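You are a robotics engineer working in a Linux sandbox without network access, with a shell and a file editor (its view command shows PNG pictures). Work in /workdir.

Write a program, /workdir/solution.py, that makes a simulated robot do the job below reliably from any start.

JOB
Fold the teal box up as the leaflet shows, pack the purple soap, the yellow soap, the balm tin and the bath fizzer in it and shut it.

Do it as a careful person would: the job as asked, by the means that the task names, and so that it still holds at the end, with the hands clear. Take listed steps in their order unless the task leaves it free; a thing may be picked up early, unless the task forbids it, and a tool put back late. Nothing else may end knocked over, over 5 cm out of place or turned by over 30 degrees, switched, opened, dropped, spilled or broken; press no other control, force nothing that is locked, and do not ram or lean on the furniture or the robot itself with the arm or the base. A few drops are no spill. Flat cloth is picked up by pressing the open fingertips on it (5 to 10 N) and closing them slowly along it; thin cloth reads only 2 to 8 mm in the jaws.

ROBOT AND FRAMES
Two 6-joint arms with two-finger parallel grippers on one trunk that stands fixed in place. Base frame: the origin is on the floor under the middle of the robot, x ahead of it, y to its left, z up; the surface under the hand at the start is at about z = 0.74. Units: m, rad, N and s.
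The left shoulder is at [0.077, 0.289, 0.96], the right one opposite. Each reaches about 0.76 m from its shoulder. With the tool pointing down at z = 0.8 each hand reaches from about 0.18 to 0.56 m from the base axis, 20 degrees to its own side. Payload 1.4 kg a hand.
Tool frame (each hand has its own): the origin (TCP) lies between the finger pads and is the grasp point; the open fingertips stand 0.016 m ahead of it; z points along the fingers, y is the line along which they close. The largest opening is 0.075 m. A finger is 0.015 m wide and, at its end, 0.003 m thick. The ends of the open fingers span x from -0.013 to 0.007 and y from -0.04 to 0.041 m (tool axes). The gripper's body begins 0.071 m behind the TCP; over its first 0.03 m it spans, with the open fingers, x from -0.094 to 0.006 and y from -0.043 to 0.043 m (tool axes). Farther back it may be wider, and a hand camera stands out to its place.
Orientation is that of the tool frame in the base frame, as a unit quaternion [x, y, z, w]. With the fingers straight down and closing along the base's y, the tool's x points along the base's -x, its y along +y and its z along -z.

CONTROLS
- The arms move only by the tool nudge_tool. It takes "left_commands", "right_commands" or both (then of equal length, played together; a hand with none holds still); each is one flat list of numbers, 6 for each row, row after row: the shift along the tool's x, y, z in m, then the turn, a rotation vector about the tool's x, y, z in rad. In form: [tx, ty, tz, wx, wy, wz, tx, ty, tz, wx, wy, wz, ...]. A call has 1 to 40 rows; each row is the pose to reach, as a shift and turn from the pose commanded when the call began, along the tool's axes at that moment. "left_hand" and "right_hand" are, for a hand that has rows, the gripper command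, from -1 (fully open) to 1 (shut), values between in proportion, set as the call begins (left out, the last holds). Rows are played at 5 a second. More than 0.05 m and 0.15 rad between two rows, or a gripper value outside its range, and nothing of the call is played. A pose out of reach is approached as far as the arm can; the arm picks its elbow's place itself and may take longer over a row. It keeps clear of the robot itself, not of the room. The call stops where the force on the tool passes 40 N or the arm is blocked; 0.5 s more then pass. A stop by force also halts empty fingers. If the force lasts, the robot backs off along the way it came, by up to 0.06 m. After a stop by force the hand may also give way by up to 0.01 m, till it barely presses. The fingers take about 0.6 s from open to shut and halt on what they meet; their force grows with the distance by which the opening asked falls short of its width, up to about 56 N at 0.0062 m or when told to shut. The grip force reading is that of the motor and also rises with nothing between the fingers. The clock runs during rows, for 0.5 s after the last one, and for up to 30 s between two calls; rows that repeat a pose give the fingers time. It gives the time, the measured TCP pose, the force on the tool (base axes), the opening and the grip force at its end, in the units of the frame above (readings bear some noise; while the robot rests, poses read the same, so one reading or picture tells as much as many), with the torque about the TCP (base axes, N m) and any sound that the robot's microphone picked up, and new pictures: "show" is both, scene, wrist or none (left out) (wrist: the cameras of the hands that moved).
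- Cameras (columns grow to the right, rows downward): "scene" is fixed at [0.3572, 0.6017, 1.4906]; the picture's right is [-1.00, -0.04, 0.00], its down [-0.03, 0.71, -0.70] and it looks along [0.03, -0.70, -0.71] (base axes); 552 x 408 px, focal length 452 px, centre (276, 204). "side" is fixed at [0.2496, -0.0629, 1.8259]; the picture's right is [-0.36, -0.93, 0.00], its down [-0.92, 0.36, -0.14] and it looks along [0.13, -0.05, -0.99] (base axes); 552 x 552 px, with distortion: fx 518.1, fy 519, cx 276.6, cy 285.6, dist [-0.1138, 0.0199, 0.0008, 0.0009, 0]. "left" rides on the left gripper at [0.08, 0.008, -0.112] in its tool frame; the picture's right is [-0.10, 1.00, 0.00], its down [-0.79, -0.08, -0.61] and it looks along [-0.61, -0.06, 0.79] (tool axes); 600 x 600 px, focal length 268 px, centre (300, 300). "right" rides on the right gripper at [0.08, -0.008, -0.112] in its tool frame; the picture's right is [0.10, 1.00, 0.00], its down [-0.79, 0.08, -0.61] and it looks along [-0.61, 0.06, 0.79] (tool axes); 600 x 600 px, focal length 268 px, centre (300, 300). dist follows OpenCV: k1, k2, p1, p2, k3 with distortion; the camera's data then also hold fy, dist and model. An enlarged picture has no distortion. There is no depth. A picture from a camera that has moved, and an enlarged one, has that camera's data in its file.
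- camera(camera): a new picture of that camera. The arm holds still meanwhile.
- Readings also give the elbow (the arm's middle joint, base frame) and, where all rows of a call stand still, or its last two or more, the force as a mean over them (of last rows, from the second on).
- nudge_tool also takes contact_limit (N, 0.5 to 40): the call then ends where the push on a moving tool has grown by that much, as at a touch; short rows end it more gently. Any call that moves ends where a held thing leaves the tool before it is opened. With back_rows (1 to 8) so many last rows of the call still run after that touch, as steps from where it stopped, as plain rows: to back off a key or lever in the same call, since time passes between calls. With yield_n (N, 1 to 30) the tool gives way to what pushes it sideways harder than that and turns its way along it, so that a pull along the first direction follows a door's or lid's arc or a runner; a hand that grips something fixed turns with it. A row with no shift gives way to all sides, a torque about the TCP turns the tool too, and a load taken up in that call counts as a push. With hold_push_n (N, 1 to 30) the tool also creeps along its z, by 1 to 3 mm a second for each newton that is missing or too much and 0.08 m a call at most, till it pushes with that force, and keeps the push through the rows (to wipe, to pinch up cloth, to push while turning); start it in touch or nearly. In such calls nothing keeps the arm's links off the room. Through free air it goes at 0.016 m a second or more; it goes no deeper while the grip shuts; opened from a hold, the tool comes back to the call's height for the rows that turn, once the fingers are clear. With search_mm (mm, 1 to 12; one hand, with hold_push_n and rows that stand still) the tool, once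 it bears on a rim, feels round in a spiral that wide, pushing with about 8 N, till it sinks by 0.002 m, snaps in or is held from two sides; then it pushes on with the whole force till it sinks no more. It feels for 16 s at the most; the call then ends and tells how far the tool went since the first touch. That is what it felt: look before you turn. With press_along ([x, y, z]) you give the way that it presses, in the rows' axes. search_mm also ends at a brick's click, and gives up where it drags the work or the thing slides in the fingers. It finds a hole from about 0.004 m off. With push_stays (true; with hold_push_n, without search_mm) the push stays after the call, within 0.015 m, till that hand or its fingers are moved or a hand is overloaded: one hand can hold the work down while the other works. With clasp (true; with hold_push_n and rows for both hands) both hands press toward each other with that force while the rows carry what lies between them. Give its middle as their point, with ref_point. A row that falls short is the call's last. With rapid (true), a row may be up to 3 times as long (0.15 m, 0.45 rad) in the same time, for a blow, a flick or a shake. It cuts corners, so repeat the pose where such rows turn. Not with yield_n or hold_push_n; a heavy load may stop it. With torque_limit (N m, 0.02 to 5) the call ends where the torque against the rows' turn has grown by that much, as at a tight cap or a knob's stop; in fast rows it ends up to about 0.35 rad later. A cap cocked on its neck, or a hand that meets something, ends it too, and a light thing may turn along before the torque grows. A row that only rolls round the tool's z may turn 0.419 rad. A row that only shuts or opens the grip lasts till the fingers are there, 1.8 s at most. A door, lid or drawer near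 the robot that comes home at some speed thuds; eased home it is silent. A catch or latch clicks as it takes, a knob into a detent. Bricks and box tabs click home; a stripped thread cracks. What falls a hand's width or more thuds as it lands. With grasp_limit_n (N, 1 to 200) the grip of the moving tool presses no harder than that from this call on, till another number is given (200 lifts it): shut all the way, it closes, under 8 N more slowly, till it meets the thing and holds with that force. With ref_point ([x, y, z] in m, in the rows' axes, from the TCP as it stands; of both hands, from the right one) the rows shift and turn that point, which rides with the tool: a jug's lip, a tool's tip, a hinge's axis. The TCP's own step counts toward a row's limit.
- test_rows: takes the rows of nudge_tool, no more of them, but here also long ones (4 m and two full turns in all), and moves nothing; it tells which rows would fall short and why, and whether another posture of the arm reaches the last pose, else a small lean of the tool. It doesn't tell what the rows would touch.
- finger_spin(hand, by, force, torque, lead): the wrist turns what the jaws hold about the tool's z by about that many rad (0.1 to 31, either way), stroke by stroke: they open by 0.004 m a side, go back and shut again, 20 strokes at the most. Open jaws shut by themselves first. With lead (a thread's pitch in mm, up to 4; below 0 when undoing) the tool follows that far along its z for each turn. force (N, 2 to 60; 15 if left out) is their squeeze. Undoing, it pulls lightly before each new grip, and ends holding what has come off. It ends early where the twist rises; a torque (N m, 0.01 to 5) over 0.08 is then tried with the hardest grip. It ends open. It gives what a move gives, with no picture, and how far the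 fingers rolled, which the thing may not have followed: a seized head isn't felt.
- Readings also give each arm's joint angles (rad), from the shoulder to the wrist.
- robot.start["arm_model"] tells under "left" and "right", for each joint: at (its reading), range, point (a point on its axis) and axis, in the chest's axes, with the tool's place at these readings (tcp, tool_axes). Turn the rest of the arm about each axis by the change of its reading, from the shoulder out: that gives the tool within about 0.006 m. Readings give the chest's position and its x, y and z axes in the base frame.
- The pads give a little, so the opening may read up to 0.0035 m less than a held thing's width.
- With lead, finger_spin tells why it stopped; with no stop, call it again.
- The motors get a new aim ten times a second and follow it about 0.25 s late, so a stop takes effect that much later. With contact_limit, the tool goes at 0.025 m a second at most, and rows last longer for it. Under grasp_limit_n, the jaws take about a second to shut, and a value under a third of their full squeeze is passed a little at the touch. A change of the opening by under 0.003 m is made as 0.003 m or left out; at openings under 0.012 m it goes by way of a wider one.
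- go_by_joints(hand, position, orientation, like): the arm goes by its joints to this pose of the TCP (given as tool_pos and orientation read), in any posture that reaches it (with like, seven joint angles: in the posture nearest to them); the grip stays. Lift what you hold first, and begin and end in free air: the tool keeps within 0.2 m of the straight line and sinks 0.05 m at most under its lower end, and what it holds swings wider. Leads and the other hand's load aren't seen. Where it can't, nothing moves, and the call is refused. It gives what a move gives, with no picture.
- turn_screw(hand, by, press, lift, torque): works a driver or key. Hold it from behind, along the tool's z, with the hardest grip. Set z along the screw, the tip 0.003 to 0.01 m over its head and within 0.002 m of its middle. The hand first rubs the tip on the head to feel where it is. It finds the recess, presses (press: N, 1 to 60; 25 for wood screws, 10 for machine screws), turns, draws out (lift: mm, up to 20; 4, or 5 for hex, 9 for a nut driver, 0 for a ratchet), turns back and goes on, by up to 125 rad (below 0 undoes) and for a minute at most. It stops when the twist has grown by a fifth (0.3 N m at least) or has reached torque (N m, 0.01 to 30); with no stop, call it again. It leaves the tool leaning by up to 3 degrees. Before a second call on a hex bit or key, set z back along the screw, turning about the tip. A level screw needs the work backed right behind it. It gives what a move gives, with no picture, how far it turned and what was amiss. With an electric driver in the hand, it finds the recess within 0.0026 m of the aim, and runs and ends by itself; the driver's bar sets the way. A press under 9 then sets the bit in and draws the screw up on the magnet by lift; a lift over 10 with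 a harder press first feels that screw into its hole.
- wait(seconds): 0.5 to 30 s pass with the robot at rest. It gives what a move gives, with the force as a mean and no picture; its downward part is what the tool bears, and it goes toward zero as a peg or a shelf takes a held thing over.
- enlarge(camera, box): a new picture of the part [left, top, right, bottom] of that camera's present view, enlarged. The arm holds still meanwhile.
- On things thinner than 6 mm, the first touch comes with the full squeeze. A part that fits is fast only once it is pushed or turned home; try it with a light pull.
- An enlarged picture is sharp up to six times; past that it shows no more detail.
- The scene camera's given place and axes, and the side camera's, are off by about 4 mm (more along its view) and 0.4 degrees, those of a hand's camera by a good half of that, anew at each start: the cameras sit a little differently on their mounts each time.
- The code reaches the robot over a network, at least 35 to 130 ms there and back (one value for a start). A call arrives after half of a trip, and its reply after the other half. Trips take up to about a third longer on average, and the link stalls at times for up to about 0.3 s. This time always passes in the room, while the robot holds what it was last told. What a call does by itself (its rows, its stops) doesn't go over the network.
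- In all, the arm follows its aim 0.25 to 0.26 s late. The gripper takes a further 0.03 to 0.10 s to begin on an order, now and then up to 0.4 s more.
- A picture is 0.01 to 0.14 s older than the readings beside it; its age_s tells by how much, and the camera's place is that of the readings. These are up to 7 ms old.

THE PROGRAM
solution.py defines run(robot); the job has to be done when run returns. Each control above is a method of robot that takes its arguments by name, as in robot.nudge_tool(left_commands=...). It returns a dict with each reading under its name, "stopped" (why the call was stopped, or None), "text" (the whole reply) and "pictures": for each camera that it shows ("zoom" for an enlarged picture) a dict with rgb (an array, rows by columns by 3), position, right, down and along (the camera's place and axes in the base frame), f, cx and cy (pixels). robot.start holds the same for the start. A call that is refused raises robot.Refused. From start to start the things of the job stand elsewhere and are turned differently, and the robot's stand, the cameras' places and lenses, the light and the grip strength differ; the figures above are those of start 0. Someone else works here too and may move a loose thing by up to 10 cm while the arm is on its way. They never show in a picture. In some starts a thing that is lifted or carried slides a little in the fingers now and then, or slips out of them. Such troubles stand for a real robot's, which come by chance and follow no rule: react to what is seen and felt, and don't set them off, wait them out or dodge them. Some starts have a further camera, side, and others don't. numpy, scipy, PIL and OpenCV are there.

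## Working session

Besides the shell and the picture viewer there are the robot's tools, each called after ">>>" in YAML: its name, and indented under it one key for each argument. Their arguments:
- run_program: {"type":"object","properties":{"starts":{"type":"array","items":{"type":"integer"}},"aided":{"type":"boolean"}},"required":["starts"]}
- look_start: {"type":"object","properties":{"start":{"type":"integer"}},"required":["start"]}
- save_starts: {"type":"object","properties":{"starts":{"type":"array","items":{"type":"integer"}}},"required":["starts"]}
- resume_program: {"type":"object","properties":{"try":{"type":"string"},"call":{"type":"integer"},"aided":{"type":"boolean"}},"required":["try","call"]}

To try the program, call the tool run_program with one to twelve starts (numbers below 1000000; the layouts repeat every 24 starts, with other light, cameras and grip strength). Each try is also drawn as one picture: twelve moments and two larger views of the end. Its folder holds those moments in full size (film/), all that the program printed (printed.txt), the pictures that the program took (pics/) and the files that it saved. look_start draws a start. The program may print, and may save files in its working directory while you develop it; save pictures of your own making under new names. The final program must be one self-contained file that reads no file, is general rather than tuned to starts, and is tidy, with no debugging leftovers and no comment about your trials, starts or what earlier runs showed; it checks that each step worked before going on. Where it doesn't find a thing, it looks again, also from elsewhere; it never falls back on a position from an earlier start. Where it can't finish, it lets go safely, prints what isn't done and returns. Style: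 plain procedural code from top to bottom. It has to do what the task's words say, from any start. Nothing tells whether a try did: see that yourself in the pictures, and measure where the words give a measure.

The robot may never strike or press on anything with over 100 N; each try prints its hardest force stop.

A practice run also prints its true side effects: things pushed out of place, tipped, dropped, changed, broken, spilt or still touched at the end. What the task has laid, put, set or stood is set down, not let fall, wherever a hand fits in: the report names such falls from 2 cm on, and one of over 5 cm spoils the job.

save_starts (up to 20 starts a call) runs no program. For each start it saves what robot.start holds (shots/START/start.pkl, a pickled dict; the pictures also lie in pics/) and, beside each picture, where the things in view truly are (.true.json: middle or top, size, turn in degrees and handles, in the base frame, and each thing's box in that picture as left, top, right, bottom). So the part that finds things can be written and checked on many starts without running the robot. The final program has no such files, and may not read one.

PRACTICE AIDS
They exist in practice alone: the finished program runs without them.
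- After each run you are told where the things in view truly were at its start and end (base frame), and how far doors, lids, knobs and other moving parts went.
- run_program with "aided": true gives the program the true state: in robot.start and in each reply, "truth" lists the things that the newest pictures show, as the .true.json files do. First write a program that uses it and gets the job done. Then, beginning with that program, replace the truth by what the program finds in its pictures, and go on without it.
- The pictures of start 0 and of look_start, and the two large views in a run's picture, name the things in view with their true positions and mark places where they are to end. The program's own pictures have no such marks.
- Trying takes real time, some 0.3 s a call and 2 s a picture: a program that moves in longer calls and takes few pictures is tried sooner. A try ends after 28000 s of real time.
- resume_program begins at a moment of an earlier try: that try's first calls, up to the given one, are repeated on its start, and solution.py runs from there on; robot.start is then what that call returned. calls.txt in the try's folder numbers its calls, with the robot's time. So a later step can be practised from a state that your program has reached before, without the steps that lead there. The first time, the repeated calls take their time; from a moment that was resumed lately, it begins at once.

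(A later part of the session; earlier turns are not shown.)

>>> run_program:
  starts: [71,72,74,76,78,79]
  aided: true

```text
start 71: the program ran to its end; ended at 360 s after 346 calls; force stops 0; side effects: none; picture: runs/144_start71/film.png
truly, at the start (base frame, m): teal box middle [0.401, 0.146, 0.741], turned -91.0 degrees; purple soap middle [0.282, 0.376, 0.751], turned 52.0 degrees; teal box inside top [0.402, 0.146, 0.743], turned -91.0 degrees; yellow soap middle [0.435, -0.123, 0.751], turned 0.0 degrees; balm tin middle [0.382, 0.371, 0.75], turned -11.0 degrees; bath fizzer middle [0.299, -0.161, 0.752], turned -36.0 degrees; teal box left front ear middle [0.302, 0.261, 0.741], turned to -0.0 degrees (shut 90.0, open 0.0); teal box left side middle [0.402, 0.26, 0.741], turned to 0.0 degrees (shut 90.0, open 0.0); teal box right front ear middle [0.299, 0.035, 0.741], turned to -0.0 degrees (shut 90.0, open 0.0); teal box front wall middle [0.302, 0.148, 0.741], turned to -0.0 degrees (shut 90.0, open 0.0); teal box wall top middle [0.278, 0.148, 0.741], turned to -0.0 degrees (shut 90.0, open 0.0); teal box inner wall middle [0.253, 0.148, 0.741], turned to 0.0 degrees (shut 90.0, open 0.0); teal box left back ear middle [0.5, 0.258, 0.741], turned to 0.0 degrees (shut 90.0, open 0.0); teal box right side middle [0.399, 0.033, 0.741], turned to 0.0 degrees (shut 90.0, open 0.0); teal box back wall middle [0.499, 0.145, 0.741], turned to -0.0 degrees (shut 90.0, open 0.0); teal box right back ear middle [0.497, 0.032, 0.741], turned to 0.0 degrees (shut 90.0, open 0.0)
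truly, at the end (base frame, m): teal box middle [0.394, -0.034, 0.742], turned -84.0 degrees; purple soap middle [0.325, 0.447, 0.751], turned 32.0 degrees; teal box inside top [0.396, -0.034, 0.743], turned -84.0 degrees; yellow soap middle [0.361, -0.451, 0.751], turned -28.0 degrees; balm tin middle [0.421, 0.451, 0.75], turned 10.0 degrees; bath fizzer middle [0.36, -0.353, 0.752], turned -64.0 degrees; teal box right front ear middle [0.306, -0.156, 0.742], turned to 0.0 degrees (shut 90.0, open 0.0); teal box right side middle [0.406, -0.146, 0.742], turned to -0.0 degrees (shut 90.0, open 0.0); teal box left front ear middle [0.283, 0.069, 0.742], turned to 0.0 degrees (shut 90.0, open 0.0); teal box left side middle [0.383, 0.079, 0.742], turned to -0.0 degrees (shut 90.0, open 0.0); teal box front wall middle [0.296, -0.044, 0.742], turned to 0.0 degrees (shut 90.0, open 0.0); teal box wall top middle [0.272, -0.046, 0.742], turned to 0.0 degrees (shut 90.0, open 0.0); teal box inner wall middle [0.247, -0.049, 0.742], turned to 0.0 degrees (shut 90.0, open 0.0); teal box right back ear middle [0.503, -0.136, 0.742], turned to 0.3 degrees (shut 90.0, open 0.0); teal box left back ear middle [0.48, 0.088, 0.742], turned to 0.2 degrees (shut 90.0, open 0.0); teal box back wall middle [0.492, -0.024, 0.742], turned to -0.0 degrees (shut 90.0, open 0.0)
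truly, parts that move: teal box left front ear turns from 90 (shut) to 0 (open) degrees: -0 at the start, -0 to -0 on the way, 0 at the end; teal box left side turns from 90 (shut) to 0 (open) degrees: 0 at the start, 0 to 0 on the way, -0 at the end; teal box right front ear turns from 90 (shut) to 0 (open) degrees: -0 at the start, -0 to -0 on the way, 0 at the end; teal box front wall turns from 90 (shut) to 0 (open) degrees: -0 at the start, -0 to -0 on the way, 0 at the end; teal box wall top turns from 90 (shut) to 0 (open) degrees: -0 at the start, -0 to -0 on the way, 0 at the end; teal box inner wall turns from 90 (shut) to 0 (open) degrees: 0 at the start, 0 to 0 on the way, 0 at the end; teal box left back ear turns from 90 (shut) to 0 (open) degrees: 0 at the start, 0 to 0.2 on the way, 0.2 at the end; teal box right side turns from 90 (shut) to 0 (open) degrees: 0 at the start, 0 to 0 on the way, -0 at the end

start 72: the program ran to its end; ended at 302 s after 262 calls; force stops 0; side effects: none; picture: runs/144_start72/film.png
truly, at the start (base frame, m): teal box middle [0.394, 0.01, 0.741], turned -111.0 degrees; purple soap middle [0.426, 0.179, 0.751], turned 137.0 degrees; teal box inside top [0.396, 0.009, 0.743], turned -111.0 degrees; yellow soap middle [0.253, -0.265, 0.751], turned -175.0 degrees; balm tin middle [0.245, 0.231, 0.75], turned 130.0 degrees; bath fizzer middle [0.486, -0.266, 0.752], turned 159.0 degrees; teal box right side middle [0.354, -0.096, 0.741], turned to 0.0 degrees (shut 90.0, open 0.0); teal box right back ear middle [0.445, -0.13, 0.741], turned to 0.0 degrees (shut 90.0, open 0.0); teal box right front ear middle [0.26, -0.06, 0.741], turned to -0.0 degrees (shut 90.0, open 0.0); teal box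 left front ear middle [0.34, 0.151, 0.741], turned to -0.0 degrees (shut 90.0, open 0.0); teal box wall top middle [0.279, 0.054, 0.741], turned to -0.0 degrees (shut 90.0, open 0.0); teal box right lid wing middle [0.538, -0.156, 0.741], turned to 0.0 degrees (shut 90.0, open 0.0); teal box inner wall middle [0.256, 0.062, 0.741], turned to 0.0 degrees (shut 90.0, open 0.0); teal box front wall middle [0.302, 0.045, 0.741], turned to -0.0 degrees (shut 90.0, open 0.0); teal box back wall middle [0.486, -0.025, 0.741], turned to -0.0 degrees (shut 90.0, open 0.0); teal box left side middle [0.434, 0.116, 0.741], turned to 0.0 degrees (shut 90.0, open 0.0)
truly, at the end (base frame, m): teal box middle [0.378, -0.048, 0.742], turned -90.0 degrees; purple soap middle [0.429, 0.437, 0.751], turned -149.0 degrees; teal box inside top [0.38, -0.048, 0.743], turned -90.0 degrees; yellow soap middle [0.336, -0.464, 0.751], turned 149.0 degrees; balm tin middle [0.339, 0.438, 0.75], turned -141.0 degrees; bath fizzer middle [0.334, -0.364, 0.752], turned 68.0 degrees; teal box right front ear middle [0.277, -0.16, 0.742], turned to 0.0 degrees (shut 90.0, open 0.0); teal box right side middle [0.377, -0.161, 0.742], turned to -0.0 degrees (shut 90.0, open 0.0); teal box left front ear middle [0.279, 0.066, 0.742], turned to 0.0 degrees (shut 90.0, open 0.0); teal box left side middle [0.379, 0.066, 0.742], turned to -0.0 degrees (shut 90.0, open 0.0); teal box front wall middle [0.28, -0.047, 0.742], turned to 0.0 degrees (shut 90.0, open 0.0); teal box wall top middle [0.255, -0.047, 0.742], turned to -0.0 degrees (shut 90.0, open 0.0); teal box inner wall middle [0.231, -0.046, 0.742], turned to -0.0 degrees (shut 90.0, open 0.0); teal box right back ear middle [0.475, -0.161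, 0.742], turned to 0.1 degrees (shut 90.0, open 0.0); teal box left back ear middle [0.477, 0.065, 0.742], turned to 0.1 degrees (shut 90.0, open 0.0); teal box back wall middle [0.477, -0.048, 0.742], turned to -0.0 degrees (shut 90.0, open 0.0)
truly, parts that move: teal box right side turns from 90 (shut) to 0 (open) degrees: 0 at the start, -0.1 to 0 on the way, -0 at the end; teal box right back ear turns from 90 (shut) to 0 (open) degrees: 0 at the start, 0 to 0.1 on the way, 0.1 at the end; teal box right front ear turns from 90 (shut) to 0 (open) degrees: -0 at the start, -0 to -0 on the way, 0 at the end; teal box left front ear turns from 90 (shut) to 0 (open) degrees: -0 at the start, -0 to -0 on the way, 0 at the end; teal box wall top turns from 90 (shut) to 0 (open) degrees: -0 at the start, -0 to -0 on the way, -0 at the end; teal box right lid wing turns from 90 (shut) to 0 (open) degrees: 0 at the start, 0 to 0 on the way, 0 at the end; teal box inner wall turns from 90 (shut) to 0 (open) degrees: 0 at the start, 0 to 0 on the way, -0 at the end; teal box front wall turns from 90 (shut) to 0 (open) degrees: -0 at the start, -0 to -0 on the way, 0 at the end

start 74: the program ran to its end; ended at 277 s after 250 calls; force stops 0; side effects: none; picture: runs/144_start74/film.png
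truly, at the start (base frame, m): teal box middle [0.337, 0.037, 0.741], turned -92.0 degrees; purple soap middle [0.291, 0.367, 0.751], turned -171.0 degrees; teal box inside top [0.339, 0.037, 0.743], turned -92.0 degrees; yellow soap middle [0.244, -0.247, 0.751], turned -47.0 degrees; balm tin middle [0.493, 0.247, 0.75], turned -131.0 degrees; bath fizzer middle [0.365, -0.213, 0.752], turned -140.0 degrees; teal box right front ear middle [0.234, -0.073, 0.741], turned to -0.0 degrees (shut 90.0, open 0.0); teal box right side middle [0.334, -0.076, 0.741], turned to 0.0 degrees (shut 90.0, open 0.0); teal box left side middle [0.34, 0.15, 0.741], turned to 0.0 degrees (shut 90.0, open 0.0); teal box left front ear middle [0.24, 0.153, 0.741], turned to -0.0 degrees (shut 90.0, open 0.0); teal box front wall middle [0.239, 0.04, 0.741], turned to -0.0 degrees (shut 90.0, open 0.0); teal box wall top middle [0.214, 0.041, 0.741], turned to -0.0 degrees (shut 90.0, open 0.0); teal box inner wall middle [0.19, 0.041, 0.741], turned to 0.0 degrees (shut 90.0, open 0.0); teal box left back ear middle [0.438, 0.147, 0.741], turned to 0.0 degrees (shut 90.0, open 0.0); teal box right back ear middle [0.431, -0.078, 0.741], turned to 0.0 degrees (shut 90.0, open 0.0); teal box back wall middle [0.435, 0.034, 0.741], turned to -0.0 degrees (shut 90.0, open 0.0)
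truly, at the end (base frame, m): teal box middle [0.39, -0.014, 0.742], turned -85.0 degrees; purple soap middle [0.329, 0.45, 0.751], turned -148.0 degrees; teal box inside top [0.392, -0.014, 0.743], turned -85.0 degrees; yellow soap middle [0.351, -0.351, 0.751], turned 2.0 degrees; balm tin middle [0.423, 0.452, 0.75], turned -95.0 degrees; bath fizzer middle [0.353, -0.451, 0.752], turned 173.0 degrees; teal box right front ear middle [0.301, -0.136, 0.742], turned to 0.0 degrees (shut 90.0, open 0.0); teal box right side middle [0.401, -0.127, 0.742], turned to -0.0 degrees (shut 90.0, open 0.0); teal box left front ear middle [0.28, 0.089, 0.742], turned to 0.0 degrees (shut 90.0, open 0.0); teal box left side middle [0.38, 0.098, 0.741], turned to 0.0 degrees (shut 90.0, open 0.0); teal box front wall middle [0.292, -0.024, 0.742], turned to 0.0 degrees (shut 90.0, open 0.0); teal box wall top middle [0.268, -0.026, 0.742], turned to -0.0 degrees (shut 90.0, open 0.0); teal box inner wall middle [0.243, -0.028, 0.742], turned to -0.0 degrees (shut 90.0, open 0.0); teal box left back ear middle [0.477, 0.107, 0.742], turned to 0.1 degrees (shut 90.0, open 0.0); teal box right back ear middle [0.498, -0.118, 0.742], turned to 0.1 degrees (shut 90.0, open 0.0); teal box back wall middle [0.488, -0.005, 0.742], turned to -0.0 degrees (shut 90.0, open 0.0)
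truly, parts that move: teal box right front ear turns from 90 (shut) to 0 (open) degrees: -0 at the start, -0 to -0 on the way, 0 at the end; teal box right side turns from 90 (shut) to 0 (open) degrees: 0 at the start, 0 to 0 on the way, -0 at the end; teal box left side turns from 90 (shut) to 0 (open) degrees: 0 at the start, 0 to 0 on the way, 0 at the end; teal box left front ear turns from 90 (shut) to 0 (open) degrees: -0 at the start, -0 to -0 on the way, 0 at the end; teal box front wall turns from 90 (shut) to 0 (open) degrees: -0 at the start, -0 to -0 on the way, 0 at the end; teal box wall top turns from 90 (shut) to 0 (open) degrees: -0 at the start, -0 to -0 on the way, -0 at the end; teal box inner wall turns from 90 (shut) to 0 (open) degrees: 0 at the start, 0 to 0 on the way, -0 at the end; teal box left back ear turns from 90 (shut) to 0 (open) degrees: 0 at the start, 0 to 0.1 on the way, 0.1 at the end

start 76: the program ran to its end; ended at 331 s after 293 calls; force stops 0; side effects: none; picture: runs/144_start76/film.png
truly, at the start (base frame, m): teal box middle [0.456, -0.064, 0.741], turned -102.0 degrees; purple soap middle [0.367, 0.288, 0.751], turned 32.0 degrees; teal box inside top [0.458, -0.064, 0.743], turned -102.0 degrees; yellow soap middle [0.516, -0.263, 0.751], turned -139.0 degrees; balm tin middle [0.615, 0.089, 0.75], turned 100.0 degrees; bath fizzer middle [0.488, -0.423, 0.752], turned 87.0 degrees; teal box left front ear middle [0.383, 0.068, 0.741], turned to -0.0 degrees (shut 90.0, open 0.0); teal box inner wall middle [0.312, -0.032, 0.741], turned to 0.0 degrees (shut 90.0, open 0.0); teal box wall top middle [0.336, -0.037, 0.741], turned to -0.0 degrees (shut 90.0, open 0.0); teal box front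 wall middle [0.36, -0.042, 0.741], turned to -0.0 degrees (shut 90.0, open 0.0); teal box left side middle [0.481, 0.047, 0.741], turned to 0.0 degrees (shut 90.0, open 0.0); teal box right front ear middle [0.334, -0.152, 0.741], turned to -0.0 degrees (shut 90.0, open 0.0); teal box right side middle [0.432, -0.174, 0.741], turned to 0.0 degrees (shut 90.0, open 0.0); teal box left back ear middle [0.576, 0.026, 0.741], turned to 0.0 degrees (shut 90.0, open 0.0); teal box right back ear middle [0.527, -0.195, 0.741], turned to 0.0 degrees (shut 90.0, open 0.0); teal box back wall middle [0.552, -0.085, 0.741], turned to -0.0 degrees (shut 90.0, open 0.0)
truly, at the end (base frame, m): teal box middle [0.377, -0.052, 0.742], turned -92.0 degrees; purple soap middle [0.344, 0.433, 0.751], turned 29.0 degrees; teal box inside top [0.379, -0.052, 0.743], turned -92.0 degrees; yellow soap middle [0.32, -0.465, 0.751], turned 148.0 degrees; balm tin middle [0.436, 0.43, 0.75], turned 146.0 degrees; bath fizzer middle [0.324, -0.365, 0.752], turned 0.0 degrees; teal box right front ear middle [0.273, -0.161, 0.742], turned to 0.0 degrees (shut 90.0, open 0.0); teal box right side middle [0.373, -0.165, 0.742], turned to -0.0 degrees (shut 90.0, open 0.0); teal box left front ear middle [0.282, 0.065, 0.742], turned to 0.0 degrees (shut 90.0, open 0.0); teal box left side middle [0.382, 0.061, 0.742], turned to -0.0 degrees (shut 90.0, open 0.0); teal box front wall middle [0.279, -0.048, 0.742], turned to 0.0 degrees (shut 90.0, open 0.0); teal box wall top middle [0.254, -0.047, 0.742], turned to 0.0 degrees (shut 90.0, open 0.0); teal box inner wall middle [0.23, -0.046, 0.742], turned to 0.0 degrees (shut 90.0, open 0.0); teal box right back ear middle [0.471, -0.168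, 0.742], turned to 0.2 degrees (shut 90.0, open 0.0); teal box left back ear middle [0.479, 0.057, 0.742], turned to 0.1 degrees (shut 90.0, open 0.0); teal box back wall middle [0.476, -0.056, 0.742], turned to -0.0 degrees (shut 90.0, open 0.0)
truly, parts that move: teal box left front ear turns from 90 (shut) to 0 (open) degrees: -0 at the start, -0 to -0 on the way, 0 at the end; teal box inner wall turns from 90 (shut) to 0 (open) degrees: 0 at the start, 0 to 0 on the way, 0 at the end; teal box wall top turns from 90 (shut) to 0 (open) degrees: -0 at the start, -0 to -0 on the way, 0 at the end; teal box front wall turns from 90 (shut) to 0 (open) degrees: -0 at the start, -0 to -0 on the way, 0 at the end; teal box left side turns from 90 (shut) to 0 (open) degrees: 0 at the start, 0 to 0 on the way, -0 at the end; teal box right front ear turns from 90 (shut) to 0 (open) degrees: -0 at the start, -0 to -0 on the way, 0 at the end; teal box right side turns from 90 (shut) to 0 (open) degrees: 0 at the start, 0 to 0 on the way, -0 at the end; teal box left back ear turns from 90 (shut) to 0 (open) degrees: 0 at the start, 0 to 0.1 on the way, 0.1 at the end

start 78: the program ran to its end; ended at 306 s after 282 calls; force stops 0; side effects: none; picture: runs/144_start78/film.png
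truly, at the start (base frame, m): teal box middle [0.436, -0.015, 0.741], turned -96.0 degrees; purple soap middle [0.405, 0.209, 0.751], turned -13.0 degrees; teal box inside top [0.438, -0.015, 0.743], turned -96.0 degrees; yellow soap middle [0.422, -0.248, 0.751], turned -63.0 degrees; balm tin middle [0.595, 0.199, 0.75], turned 30.0 degrees; bath fizzer middle [0.31, -0.252, 0.752], turned 74.0 degrees; teal box right front ear middle [0.325, -0.117, 0.741], turned to -0.0 degrees (shut 90.0, open 0.0); teal box right side middle [0.424, -0.127, 0.741], turned to 0.0 degrees (shut 90.0, open 0.0); teal box front wall middle [0.338, -0.004, 0.741], turned to -0.0 degrees (shut 90.0, open 0.0); teal box right back ear middle [0.521, -0.137, 0.741], turned to 0.0 degrees (shut 90.0, open 0.0); teal box wall top middle [0.314, -0.002, 0.741], turned to -0.0 degrees (shut 90.0, open 0.0); teal box inner wall middle [0.289, 0.001, 0.741], turned to 0.0 degrees (shut 90.0, open 0.0); teal box back wall middle [0.534, -0.025, 0.741], turned to -0.0 degrees (shut 90.0, open 0.0); teal box right lid wing middle [0.618, -0.138, 0.741], turned to 0.0 degrees (shut 90.0, open 0.0); teal box left front ear middle [0.348, 0.108, 0.741], turned to -0.0 degrees (shut 90.0, open 0.0); teal box left side middle [0.448, 0.098, 0.741], turned to 0.0 degrees (shut 90.0, open 0.0)
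truly, at the end (base frame, m): teal box middle [0.374, -0.051, 0.742], turned -93.0 degrees; purple soap middle [0.345, 0.433, 0.751], turned 28.0 degrees; teal box inside top [0.376, -0.051, 0.743], turned -93.0 degrees; yellow soap middle [0.316, -0.465, 0.751], turned -32.0 degrees; balm tin middle [0.442, 0.431, 0.75], turned 80.0 degrees; bath fizzer middle [0.32, -0.366, 0.752], turned 59.0 degrees; teal box right front ear middle [0.267, -0.158, 0.742], turned to 0.0 degrees (shut 90.0, open 0.0); teal box right side middle [0.367, -0.164, 0.742], turned to -0.0 degrees (shut 90.0, open 0.0); teal box left front ear middle [0.281, 0.068, 0.742], turned to 0.0 degrees (shut 90.0, open 0.0); teal box left side middle [0.381, 0.062, 0.742], turned to -0.0 degrees (shut 90.0, open 0.0); teal box front wall middle [0.276, -0.045, 0.742], turned to 0.0 degrees (shut 90.0, open 0.0); teal box wall top middle [0.251, -0.044, 0.742], turned to 0.0 degrees (shut 90.0, open 0.0); teal box inner wall middle [0.227, -0.042, 0.742], turned to 0.0 degrees (shut 90.0, open 0.0); teal box right back ear middle [0.465, -0.17, 0.742], turned to 0.1 degrees (shut 90.0, open 0.0); teal box left back ear middle [0.478, 0.056, 0.742], turned to 0.1 degrees (shut 90.0, open 0.0); teal box back wall middle [0.472, -0.057, 0.742], turned to -0.0 degrees (shut 90.0, open 0.0)
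truly, parts that move: teal box right front ear turns from 90 (shut) to 0 (open) degrees: -0 at the start, -0 to -0 on the way, 0 at the end; teal box right side turns from 90 (shut) to 0 (open) degrees: 0 at the start, 0 to 0 on the way, -0 at the end; teal box front wall turns from 90 (shut) to 0 (open) degrees: -0 at the start, -0 to -0 on the way, 0 at the end; teal box right back ear turns from 90 (shut) to 0 (open) degrees: 0 at the start, 0 to 0.1 on the way, 0.1 at the end; teal box wall top turns from 90 (shut) to 0 (open) degrees: -0 at the start, -0 to -0 on the way, 0 at the end; teal box inner wall turns from 90 (shut) to 0 (open) degrees: 0 at the start, 0 to 0 on the way, 0 at the end; teal box back wall turns from 90 (shut) to 0 (open) degrees: -0 at the start, -0 to -0 on the way, -0 at the end; teal box right lid wing turns from 90 (shut) to 0 (open) degrees: 0 at the start, 0 to 0 on the way, 0 at the end

start 79: the program ran to its end; ended at 297 s after 262 calls; force stops 0; side effects: none; picture: runs/144_start79/film.png
truly, at the start (base frame, m): teal box middle [0.338, -0.02, 0.741], turned -121.0 degrees; purple soap middle [0.295, 0.186, 0.751], turned -87.0 degrees; teal box inside top [0.339, -0.021, 0.743], turned -121.0 degrees; yellow soap middle [0.467, -0.314, 0.751], turned 113.0 degrees; balm tin middle [0.441, 0.221, 0.75], turned -100.0 degrees; bath fizzer middle [0.371, -0.275, 0.752], turned 64.0 degrees; teal box inner wall middle [0.211, 0.056, 0.741], turned to 0.0 degrees (shut 90.0, open 0.0); teal box wall top middle [0.232, 0.043, 0.741], turned to -0.0 degrees (shut 90.0, open 0.0); teal box left front ear middle [0.31, 0.128, 0.741], turned to -0.0 degrees (shut 90.0, open 0.0); teal box right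 side middle [0.279, -0.117, 0.741], turned to 0.0 degrees (shut 90.0, open 0.0); teal box front wall middle [0.253, 0.031, 0.741], turned to -0.0 degrees (shut 90.0, open 0.0); teal box right back ear middle [0.363, -0.167, 0.741], turned to 0.0 degrees (shut 90.0, open 0.0); teal box right front ear middle [0.193, -0.065, 0.741], turned to -0.0 degrees (shut 90.0, open 0.0); teal box left side middle [0.396, 0.077, 0.741], turned to 0.0 degrees (shut 90.0, open 0.0); teal box back wall middle [0.422, -0.071, 0.741], turned to -0.0 degrees (shut 90.0, open 0.0); teal box right lid wing middle [0.451, -0.209, 0.741], turned to 0.0 degrees (shut 90.0, open 0.0)
truly, at the end (base frame, m): teal box middle [0.377, -0.046, 0.742], turned -89.0 degrees; purple soap middle [0.423, 0.442, 0.751], turned 31.0 degrees; teal box inside top [0.379, -0.046, 0.743], turned -89.0 degrees; yellow soap middle [0.338, -0.362, 0.751], turned -179.0 degrees; balm tin middle [0.331, 0.443, 0.75], turned -52.0 degrees; bath fizzer middle [0.336, -0.464, 0.752], turned 29.0 degrees; teal box right front ear middle [0.279, -0.16, 0.742], turned to 0.0 degrees (shut 90.0, open 0.0); teal box right side middle [0.379, -0.159, 0.742], turned to -0.0 degrees (shut 90.0, open 0.0); teal box left front ear middle [0.275, 0.066, 0.742], turned to 0.0 degrees (shut 90.0, open 0.0); teal box left side middle [0.376, 0.068, 0.742], turned to -0.0 degrees (shut 90.0, open 0.0); teal box front wall middle [0.279, -0.047, 0.742], turned to 0.0 degrees (shut 90.0, open 0.0); teal box wall top middle [0.254, -0.047, 0.742], turned to -0.0 degrees (shut 90.0, open 0.0); teal box inner wall middle [0.23, -0.048, 0.742], turned to -0.0 degrees (shut 90.0, open 0.0); teal box right back ear middle [0.476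, -0.157, 0.742], turned to 0.1 degrees (shut 90.0, open 0.0); teal box left back ear middle [0.473, 0.069, 0.742], turned to 0.1 degrees (shut 90.0, open 0.0); teal box back wall middle [0.476, -0.044, 0.742], turned to -0.0 degrees (shut 90.0, open 0.0)
truly, parts that move: teal box inner wall turns from 90 (shut) to 0 (open) degrees: 0 at the start, 0 to 0 on the way, -0 at the end; teal box wall top turns from 90 (shut) to 0 (open) degrees: -0 at the start, -0 to -0 on the way, -0 at the end; teal box left front ear turns from 90 (shut) to 0 (open) degrees: -0 at the start, -0 to -0 on the way, 0 at the end; teal box right side turns from 90 (shut) to 0 (open) degrees: 0 at the start, 0 to 0 on the way, -0 at the end; teal box front wall turns from 90 (shut) to 0 (open) degrees: -0 at the start, -0 to 0.1 on the way, 0 at the end; teal box right back ear turns from 90 (shut) to 0 (open) degrees: 0 at the start, 0 to 0.1 on the way, 0.1 at the end; teal box right front ear turns from 90 (shut) to 0 (open) degrees: -0 at the start, -0 to -0 on the way, 0 at the end; teal box left side turns from 90 (shut) to 0 (open) degrees: 0 at the start, 0 to 0 on the way, -0 at the end
```

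```bash
cd /workdir && wc -l src/*.py && cat src/a_arm.py
```

```text
  283 src/a_arm.py
  328 src/b_see.py
   92 src/bb_things.py
  236 src/c_box.py
  322 src/d_fold.py
  188 src/e_carry.py
  168 src/f_lid.py
   53 src/g_run.py
 1670 total
"""Fold the teal mailer box as its leaflet shows, pack the four things in it and shut it."""
from itertools import product
from types import SimpleNamespace

import cv2
import numpy as np
from scipy.spatial.transform import Rotation

S = SimpleNamespace()  # what is known of the robot, the box and the things to pack
HANDS = ('left', 'right')
SIGN = {'left': 1, 'right': -1}
OTHER = {'left': 'right', 'right': 'left'}
TABLE = 0.74


class Failed(Exception):
    """A step could not be done."""


# ---------------------------------------------------------------- poses

def pose(R, p):
    M = np.eye(4)
    M[:3, :3], M[:3, 3] = R, p
    return M


def turn(v):
    return Rotation.from_rotvec(v).as_matrix()


def rotvec(R):
    return Rotation.from_matrix(R).as_rotvec()


def Rx(deg):
    return turn([np.radians(deg), 0, 0])


def Ry(deg):
    return turn([0, np.radians(deg), 0])


def Rz(deg):
    return turn([0, 0, np.radians(deg)])


def apply(M, p):
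    return np.asarray(p, float) @ M[:3, :3].T + M[:3, 3]


def between(A, B, t):
    R = A[:3, :3] @ turn(t * rotvec(A[:3, :3].T @ B[:3, :3]))
    return pose(R, A[:3, 3] + t * (B[:3, 3] - A[:3, 3]))


def shifted(M, d):
    return pose(M[:3, :3], M[:3, 3] + d)


def cos_sin(deg):
    return np.cos(np.radians(deg)), np.sin(np.radians(deg))


def polar(radius, deg):
    return radius * np.array(cos_sin(deg))


DOWN = np.diag([-1.0, 1.0, -1.0])
TIP = np.array([0.0, 0.0, 0.016])  # between the fingertips, in the tool frame


# ---------------------------------------------------------------- arms

UPPER, FORE, BEND, WRIST = 0.264, 0.25224, 0.24017, 0.074
FLANGE = np.array([0.044, 0.0, 0.1663])
JOINT_LOW = np.array([-2.57, -1.52, BEND + 0.15, -1.52, 0.05, -2.045])
JOINT_HIGH = np.array([3.0, 2.04, 3.04, 1.52, 3.09, 2.045])
STIFFNESS = np.array([75.0, 75.0, 75.0, 11.0, 11.0, 10.0])  # N m / rad
DRAG = np.radians([0.33, 0.70, 0.62, 0.45, 0.38, 0.52])  # how far friction leaves a joint behind its aim
PLAY = np.radians([0.18, 0.05, 0.0, 0.08, 0.08, 0.09])  # how far a link stays behind its motor


def fk(h, q):
    s = SIGN[h]
    A = turn([0, 0, -s * q[0]])
    angles = np.array([q[1], q[1] + q[2] - BEND, q[1] + q[2] + q[3]])
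    links = np.array([UPPER, FORE, WRIST])
    R = A @ turn([0, angles[2], 0]) @ turn([-s * (q[4] - np.pi / 2), 0, 0]) @ turn([0, 0, -s * q[5]])
    return pose(R, A @ [0.02 + links @ np.sin(angles), 0, links @ np.cos(angles)] + [0.06, 0.3 * s, 0.96] + R @ FLANGE)


def ik(h, M):
    s = SIGN[h]
    p = apply(M, -FLANGE) - [0.06, 0.3 * s, 0.96]
    yaw = np.arctan2(p[1], p[0])
    R = turn([0, 0, -yaw]) @ M[:3, :3]
    pitch = np.arctan2(R[0, 2], R[2, 2]) % (2 * np.pi)
    lean = np.arcsin(np.clip(R[1, 2], -1, 1))
    u, w = np.hypot(p[0], p[1]) - 0.02 - WRIST * np.sin(pitch), p[2] - WRIST * np.cos(pitch)
    elbow = np.arccos(np.clip((u * u + w * w - UPPER ** 2 - FORE ** 2) / (2 * UPPER * FORE), -1, 1))
    shoulder = np.arctan2(u, w) - np.arctan2(FORE * np.sin(elbow), UPPER + FORE * np.cos(elbow))
    x = (turn([0, pitch, 0]) @ turn([-lean, 0, 0])).T @ R[:, 0]
    return np.array([-s * yaw, shoulder, elbow + BEND, pitch - shoulder - elbow - BEND,
                     np.pi / 2 + s * lean, -s * np.arctan2(x[1], x[0])])


def reach_margin(h, M):
    """Degrees left to the nearest joint limit or to the stretched arm."""
    q = ik(h, M)
    return np.degrees(min((q - JOINT_LOW).min(), (JOINT_HIGH - q).min()))


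def jacobian(h, q, point):
    here = apply(fk(h, q), point)
    return np.array([(apply(fk(h, q + d), point) - here) / 1e-5 for d in 1e-5 * np.eye(6)]).T


def reading(h):
    return pose(Rotation.from_quat(S.reply[h + '_orientation']).as_matrix(), S.reply[h + '_tool_pos'])


def link_joints(h):
    return ik(h, reading(h)) - PLAY * S.way[h]


def true_pose(h, q, calibration):
    return shifted(fk(h, q + calibration[:6]), calibration[6:9])


def where(h):
    return true_pose(h, link_joints(h), S.calibration[h])


def joints_for(h, M):
    return ik(h, shifted(M, -S.calibration[h][6:9])) - S.calibration[h][:6]


def aimed(h):
    return true_pose(h, S.aim[h], S.calibration[h])


def pressing(h, M, force, point=TIP):
    """The pose to aim at so that the soft arm, held up at M, presses with this force."""
    q = ik(h, M)
    return fk(h, q + jacobian(h, q, point).T @ np.clip(force, -S.hardest, S.hardest) / STIFFNESS)


def felt(h, point=TIP):
    """The force that the hand exerts, from how far the joints are from their aim."""
    q = link_joints(h)
    weight = 1 / np.array([0.5, 1, 1, 0.12, 0.12, 0.1])
    torque = STIFFNESS * (S.aim[h] - q)
    return np.linalg.lstsq(jacobian(h, q, point).T * weight[:, None], torque * weight, rcond=None)[0]


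def take_stock(h):
    """Take the arm's commanded pose to be the measured one."""
    S.command[h] = reading(h)
    S.aim[h] = ik(h, S.command[h])
    S.way[h] = np.zeros(6)


def begin(robot):
    S.robot, S.reply = robot, robot.start
    S.clicks, S.failures, S.hardest = 0, 0, 27
    S.things, S.on_edge, S.tried = {}, {}, []
    S.command, S.aim, S.way, S.adrift = {}, {}, {}, set()
    S.calibration = {h: np.zeros(15) for h in HANDS}
    for h in HANDS:
        take_stock(h)


def order(control, **arguments):
    """Call one of the robot's controls, keep its readings and count the clicks that it heard."""
    try:
        S.reply = control(**arguments)
    except S.robot.Refused as refusal:
        raise Failed(f'a move was refused: {refusal}') from None
    S.clicks += S.reply['text'].count('click')


def row_count(A, B, step):
    d = np.linalg.inv(A) @ B
    return max(1, int(np.ceil(max(np.linalg.norm(d[:3, 3]), 0.33 * np.linalg.norm(rotvec(d[:3, :3]))) / step - 1e-6)))


def as_rows(h, poses):
    steps = [np.linalg.inv(S.command[h]) @ M for M in poses]
    return {h + '_commands': [float(x) for M in steps for x in (*M[:3, 3], *rotvec(M[:3, :3]))]}


def reachable(h, path):
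    """Ask the robot whether a hand can go through these poses by its joints."""
    q = [S.aim[h]] + [joints_for(h, M) for M in path]
    poses = [fk(h, row) for a, b in zip(q, q[1:]) for row in np.linspace(a, b, 5)[1:]]
    return 'fall short' not in S.robot.test_rows(**as_rows(h, poses))['text']


def play_rows(rows, gap, options):
    """Play rows of joint angles, leading each joint by its friction."""
    commands = [{h: S.command[h] for h in rows}]
    for row in zip(*rows.values()):
        last, goal = commands[-1], {}
        for h, q in zip(rows, row):
            S.way[h] = np.clip(S.way[h] + np.clip(3 * (q - S.aim[h]) / DRAG, -1, 1), -1, 1)
            S.aim[h] = q
            goal[h] = fk(h, np.clip(q + S.way[h] * (DRAG + PLAY), JOINT_LOW, JOINT_HIGH))
        count = max(row_count(last[h], goal[h], 0.047) for h in rows)
        commands += [{h: between(last[h], goal[h], (i + 1) / count) for h in rows} for i in range(count)]
    for first in range(1, len(commands), 40):
        call = {h + '_hand': float(np.clip(1 - 2 * gap[h] / 0.075, -1, 1)) for h in gap}
        for h in rows:
            call.update(as_rows(h, [row[h] for row in commands[first:first + 40]]))
        order(S.robot.nudge_tool, **call, **options)
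        S.command.update(commands[first:first + 40][-1])
        if S.reply['stopped'] or 'out of reach' in S.reply['text']:
            for h in rows:
                take_stock(h)
                S.adrift.add(h)
            if 'force' in str(S.reply['stopped']):
                S.hardest = 22
            raise Failed('a move was cut short')


def move(paths, gap=None, step=0.033, by_joints=False, linger=0, **options):
    """Take the hands through their poses together, at `step` metres a row; `gap` sets the jaws."""
    gap = gap or {}
    paths = {h: p if isinstance(p, list) else [p] for h, p in paths.items()}
    paths.update({h: [aimed(h)] for h in gap if h not in paths})
    rows = {h: [] for h in paths}
    last = {h: aimed(h) for h in paths}
    for i in range(max(len(p) for p in paths.values())):
        goal = {h: p[min(i, len(p) - 1)] for h, p in paths.items()}
        count = max(row_count(last[h], goal[h], step) for h in paths)
        for h in paths:
            a, b = joints_for(h, last[h]), joints_for(h, goal[h])
            for t in np.arange(1, count + 1) / count:
                rows[h].append(a + t * (b - a) if by_joints else joints_for(h, between(last[h], goal[h], t)))
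        last = goal
    play_rows({h: r + r[-1:] * linger for h, r in rows.items()}, gap, options)


def settle(goals, within=0.0015):
    """Bring hands that are in free air right to their poses."""
    for _ in range(2):
        off = [h for h, M in goals.items() if np.linalg.norm(apply(where(h), TIP) - apply(M, TIP)) > within]
        if not off:
            return
        rows = {}
        for h in off:
            error = joints_for(h, goals[h]) - link_joints(h)
            rows[h] = [S.aim[h] + np.where(error * S.way[h] > 0, error, 0.5 * error)] * 2
        play_rows(rows, {}, {})


def push_along(h, path, most, step=0.012):
    """Take a hand through its poses one by one, each time leading it by the resistance that it feels."""
    for M in path:
        force = felt(h)
        move({h: pressing(h, M, force * min(1, most / (np.linalg.norm(force) + 1e-6)))}, step=step)


def relax(*hands):
    """Stop pushing: aim at where the hands are."""
    move({h: where(h) for h in hands}, step=0.012)


def regain(h):
    """After a move was cut short, give the hand a commanded pose that is known again."""
    M = fk(h, S.aim[h])
    order(S.robot.go_by_joints, hand=h, position=M[:3, 3].tolist(),
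          orientation=Rotation.from_matrix(M[:3, :3]).as_quat().tolist())
    S.command[h], S.way[h] = M, np.zeros(6)
    S.adrift.discard(h)


def pause(seconds):
    order(S.robot.wait, seconds=seconds)


def jaws(h):
    return S.reply[h + '_grip_width']
```

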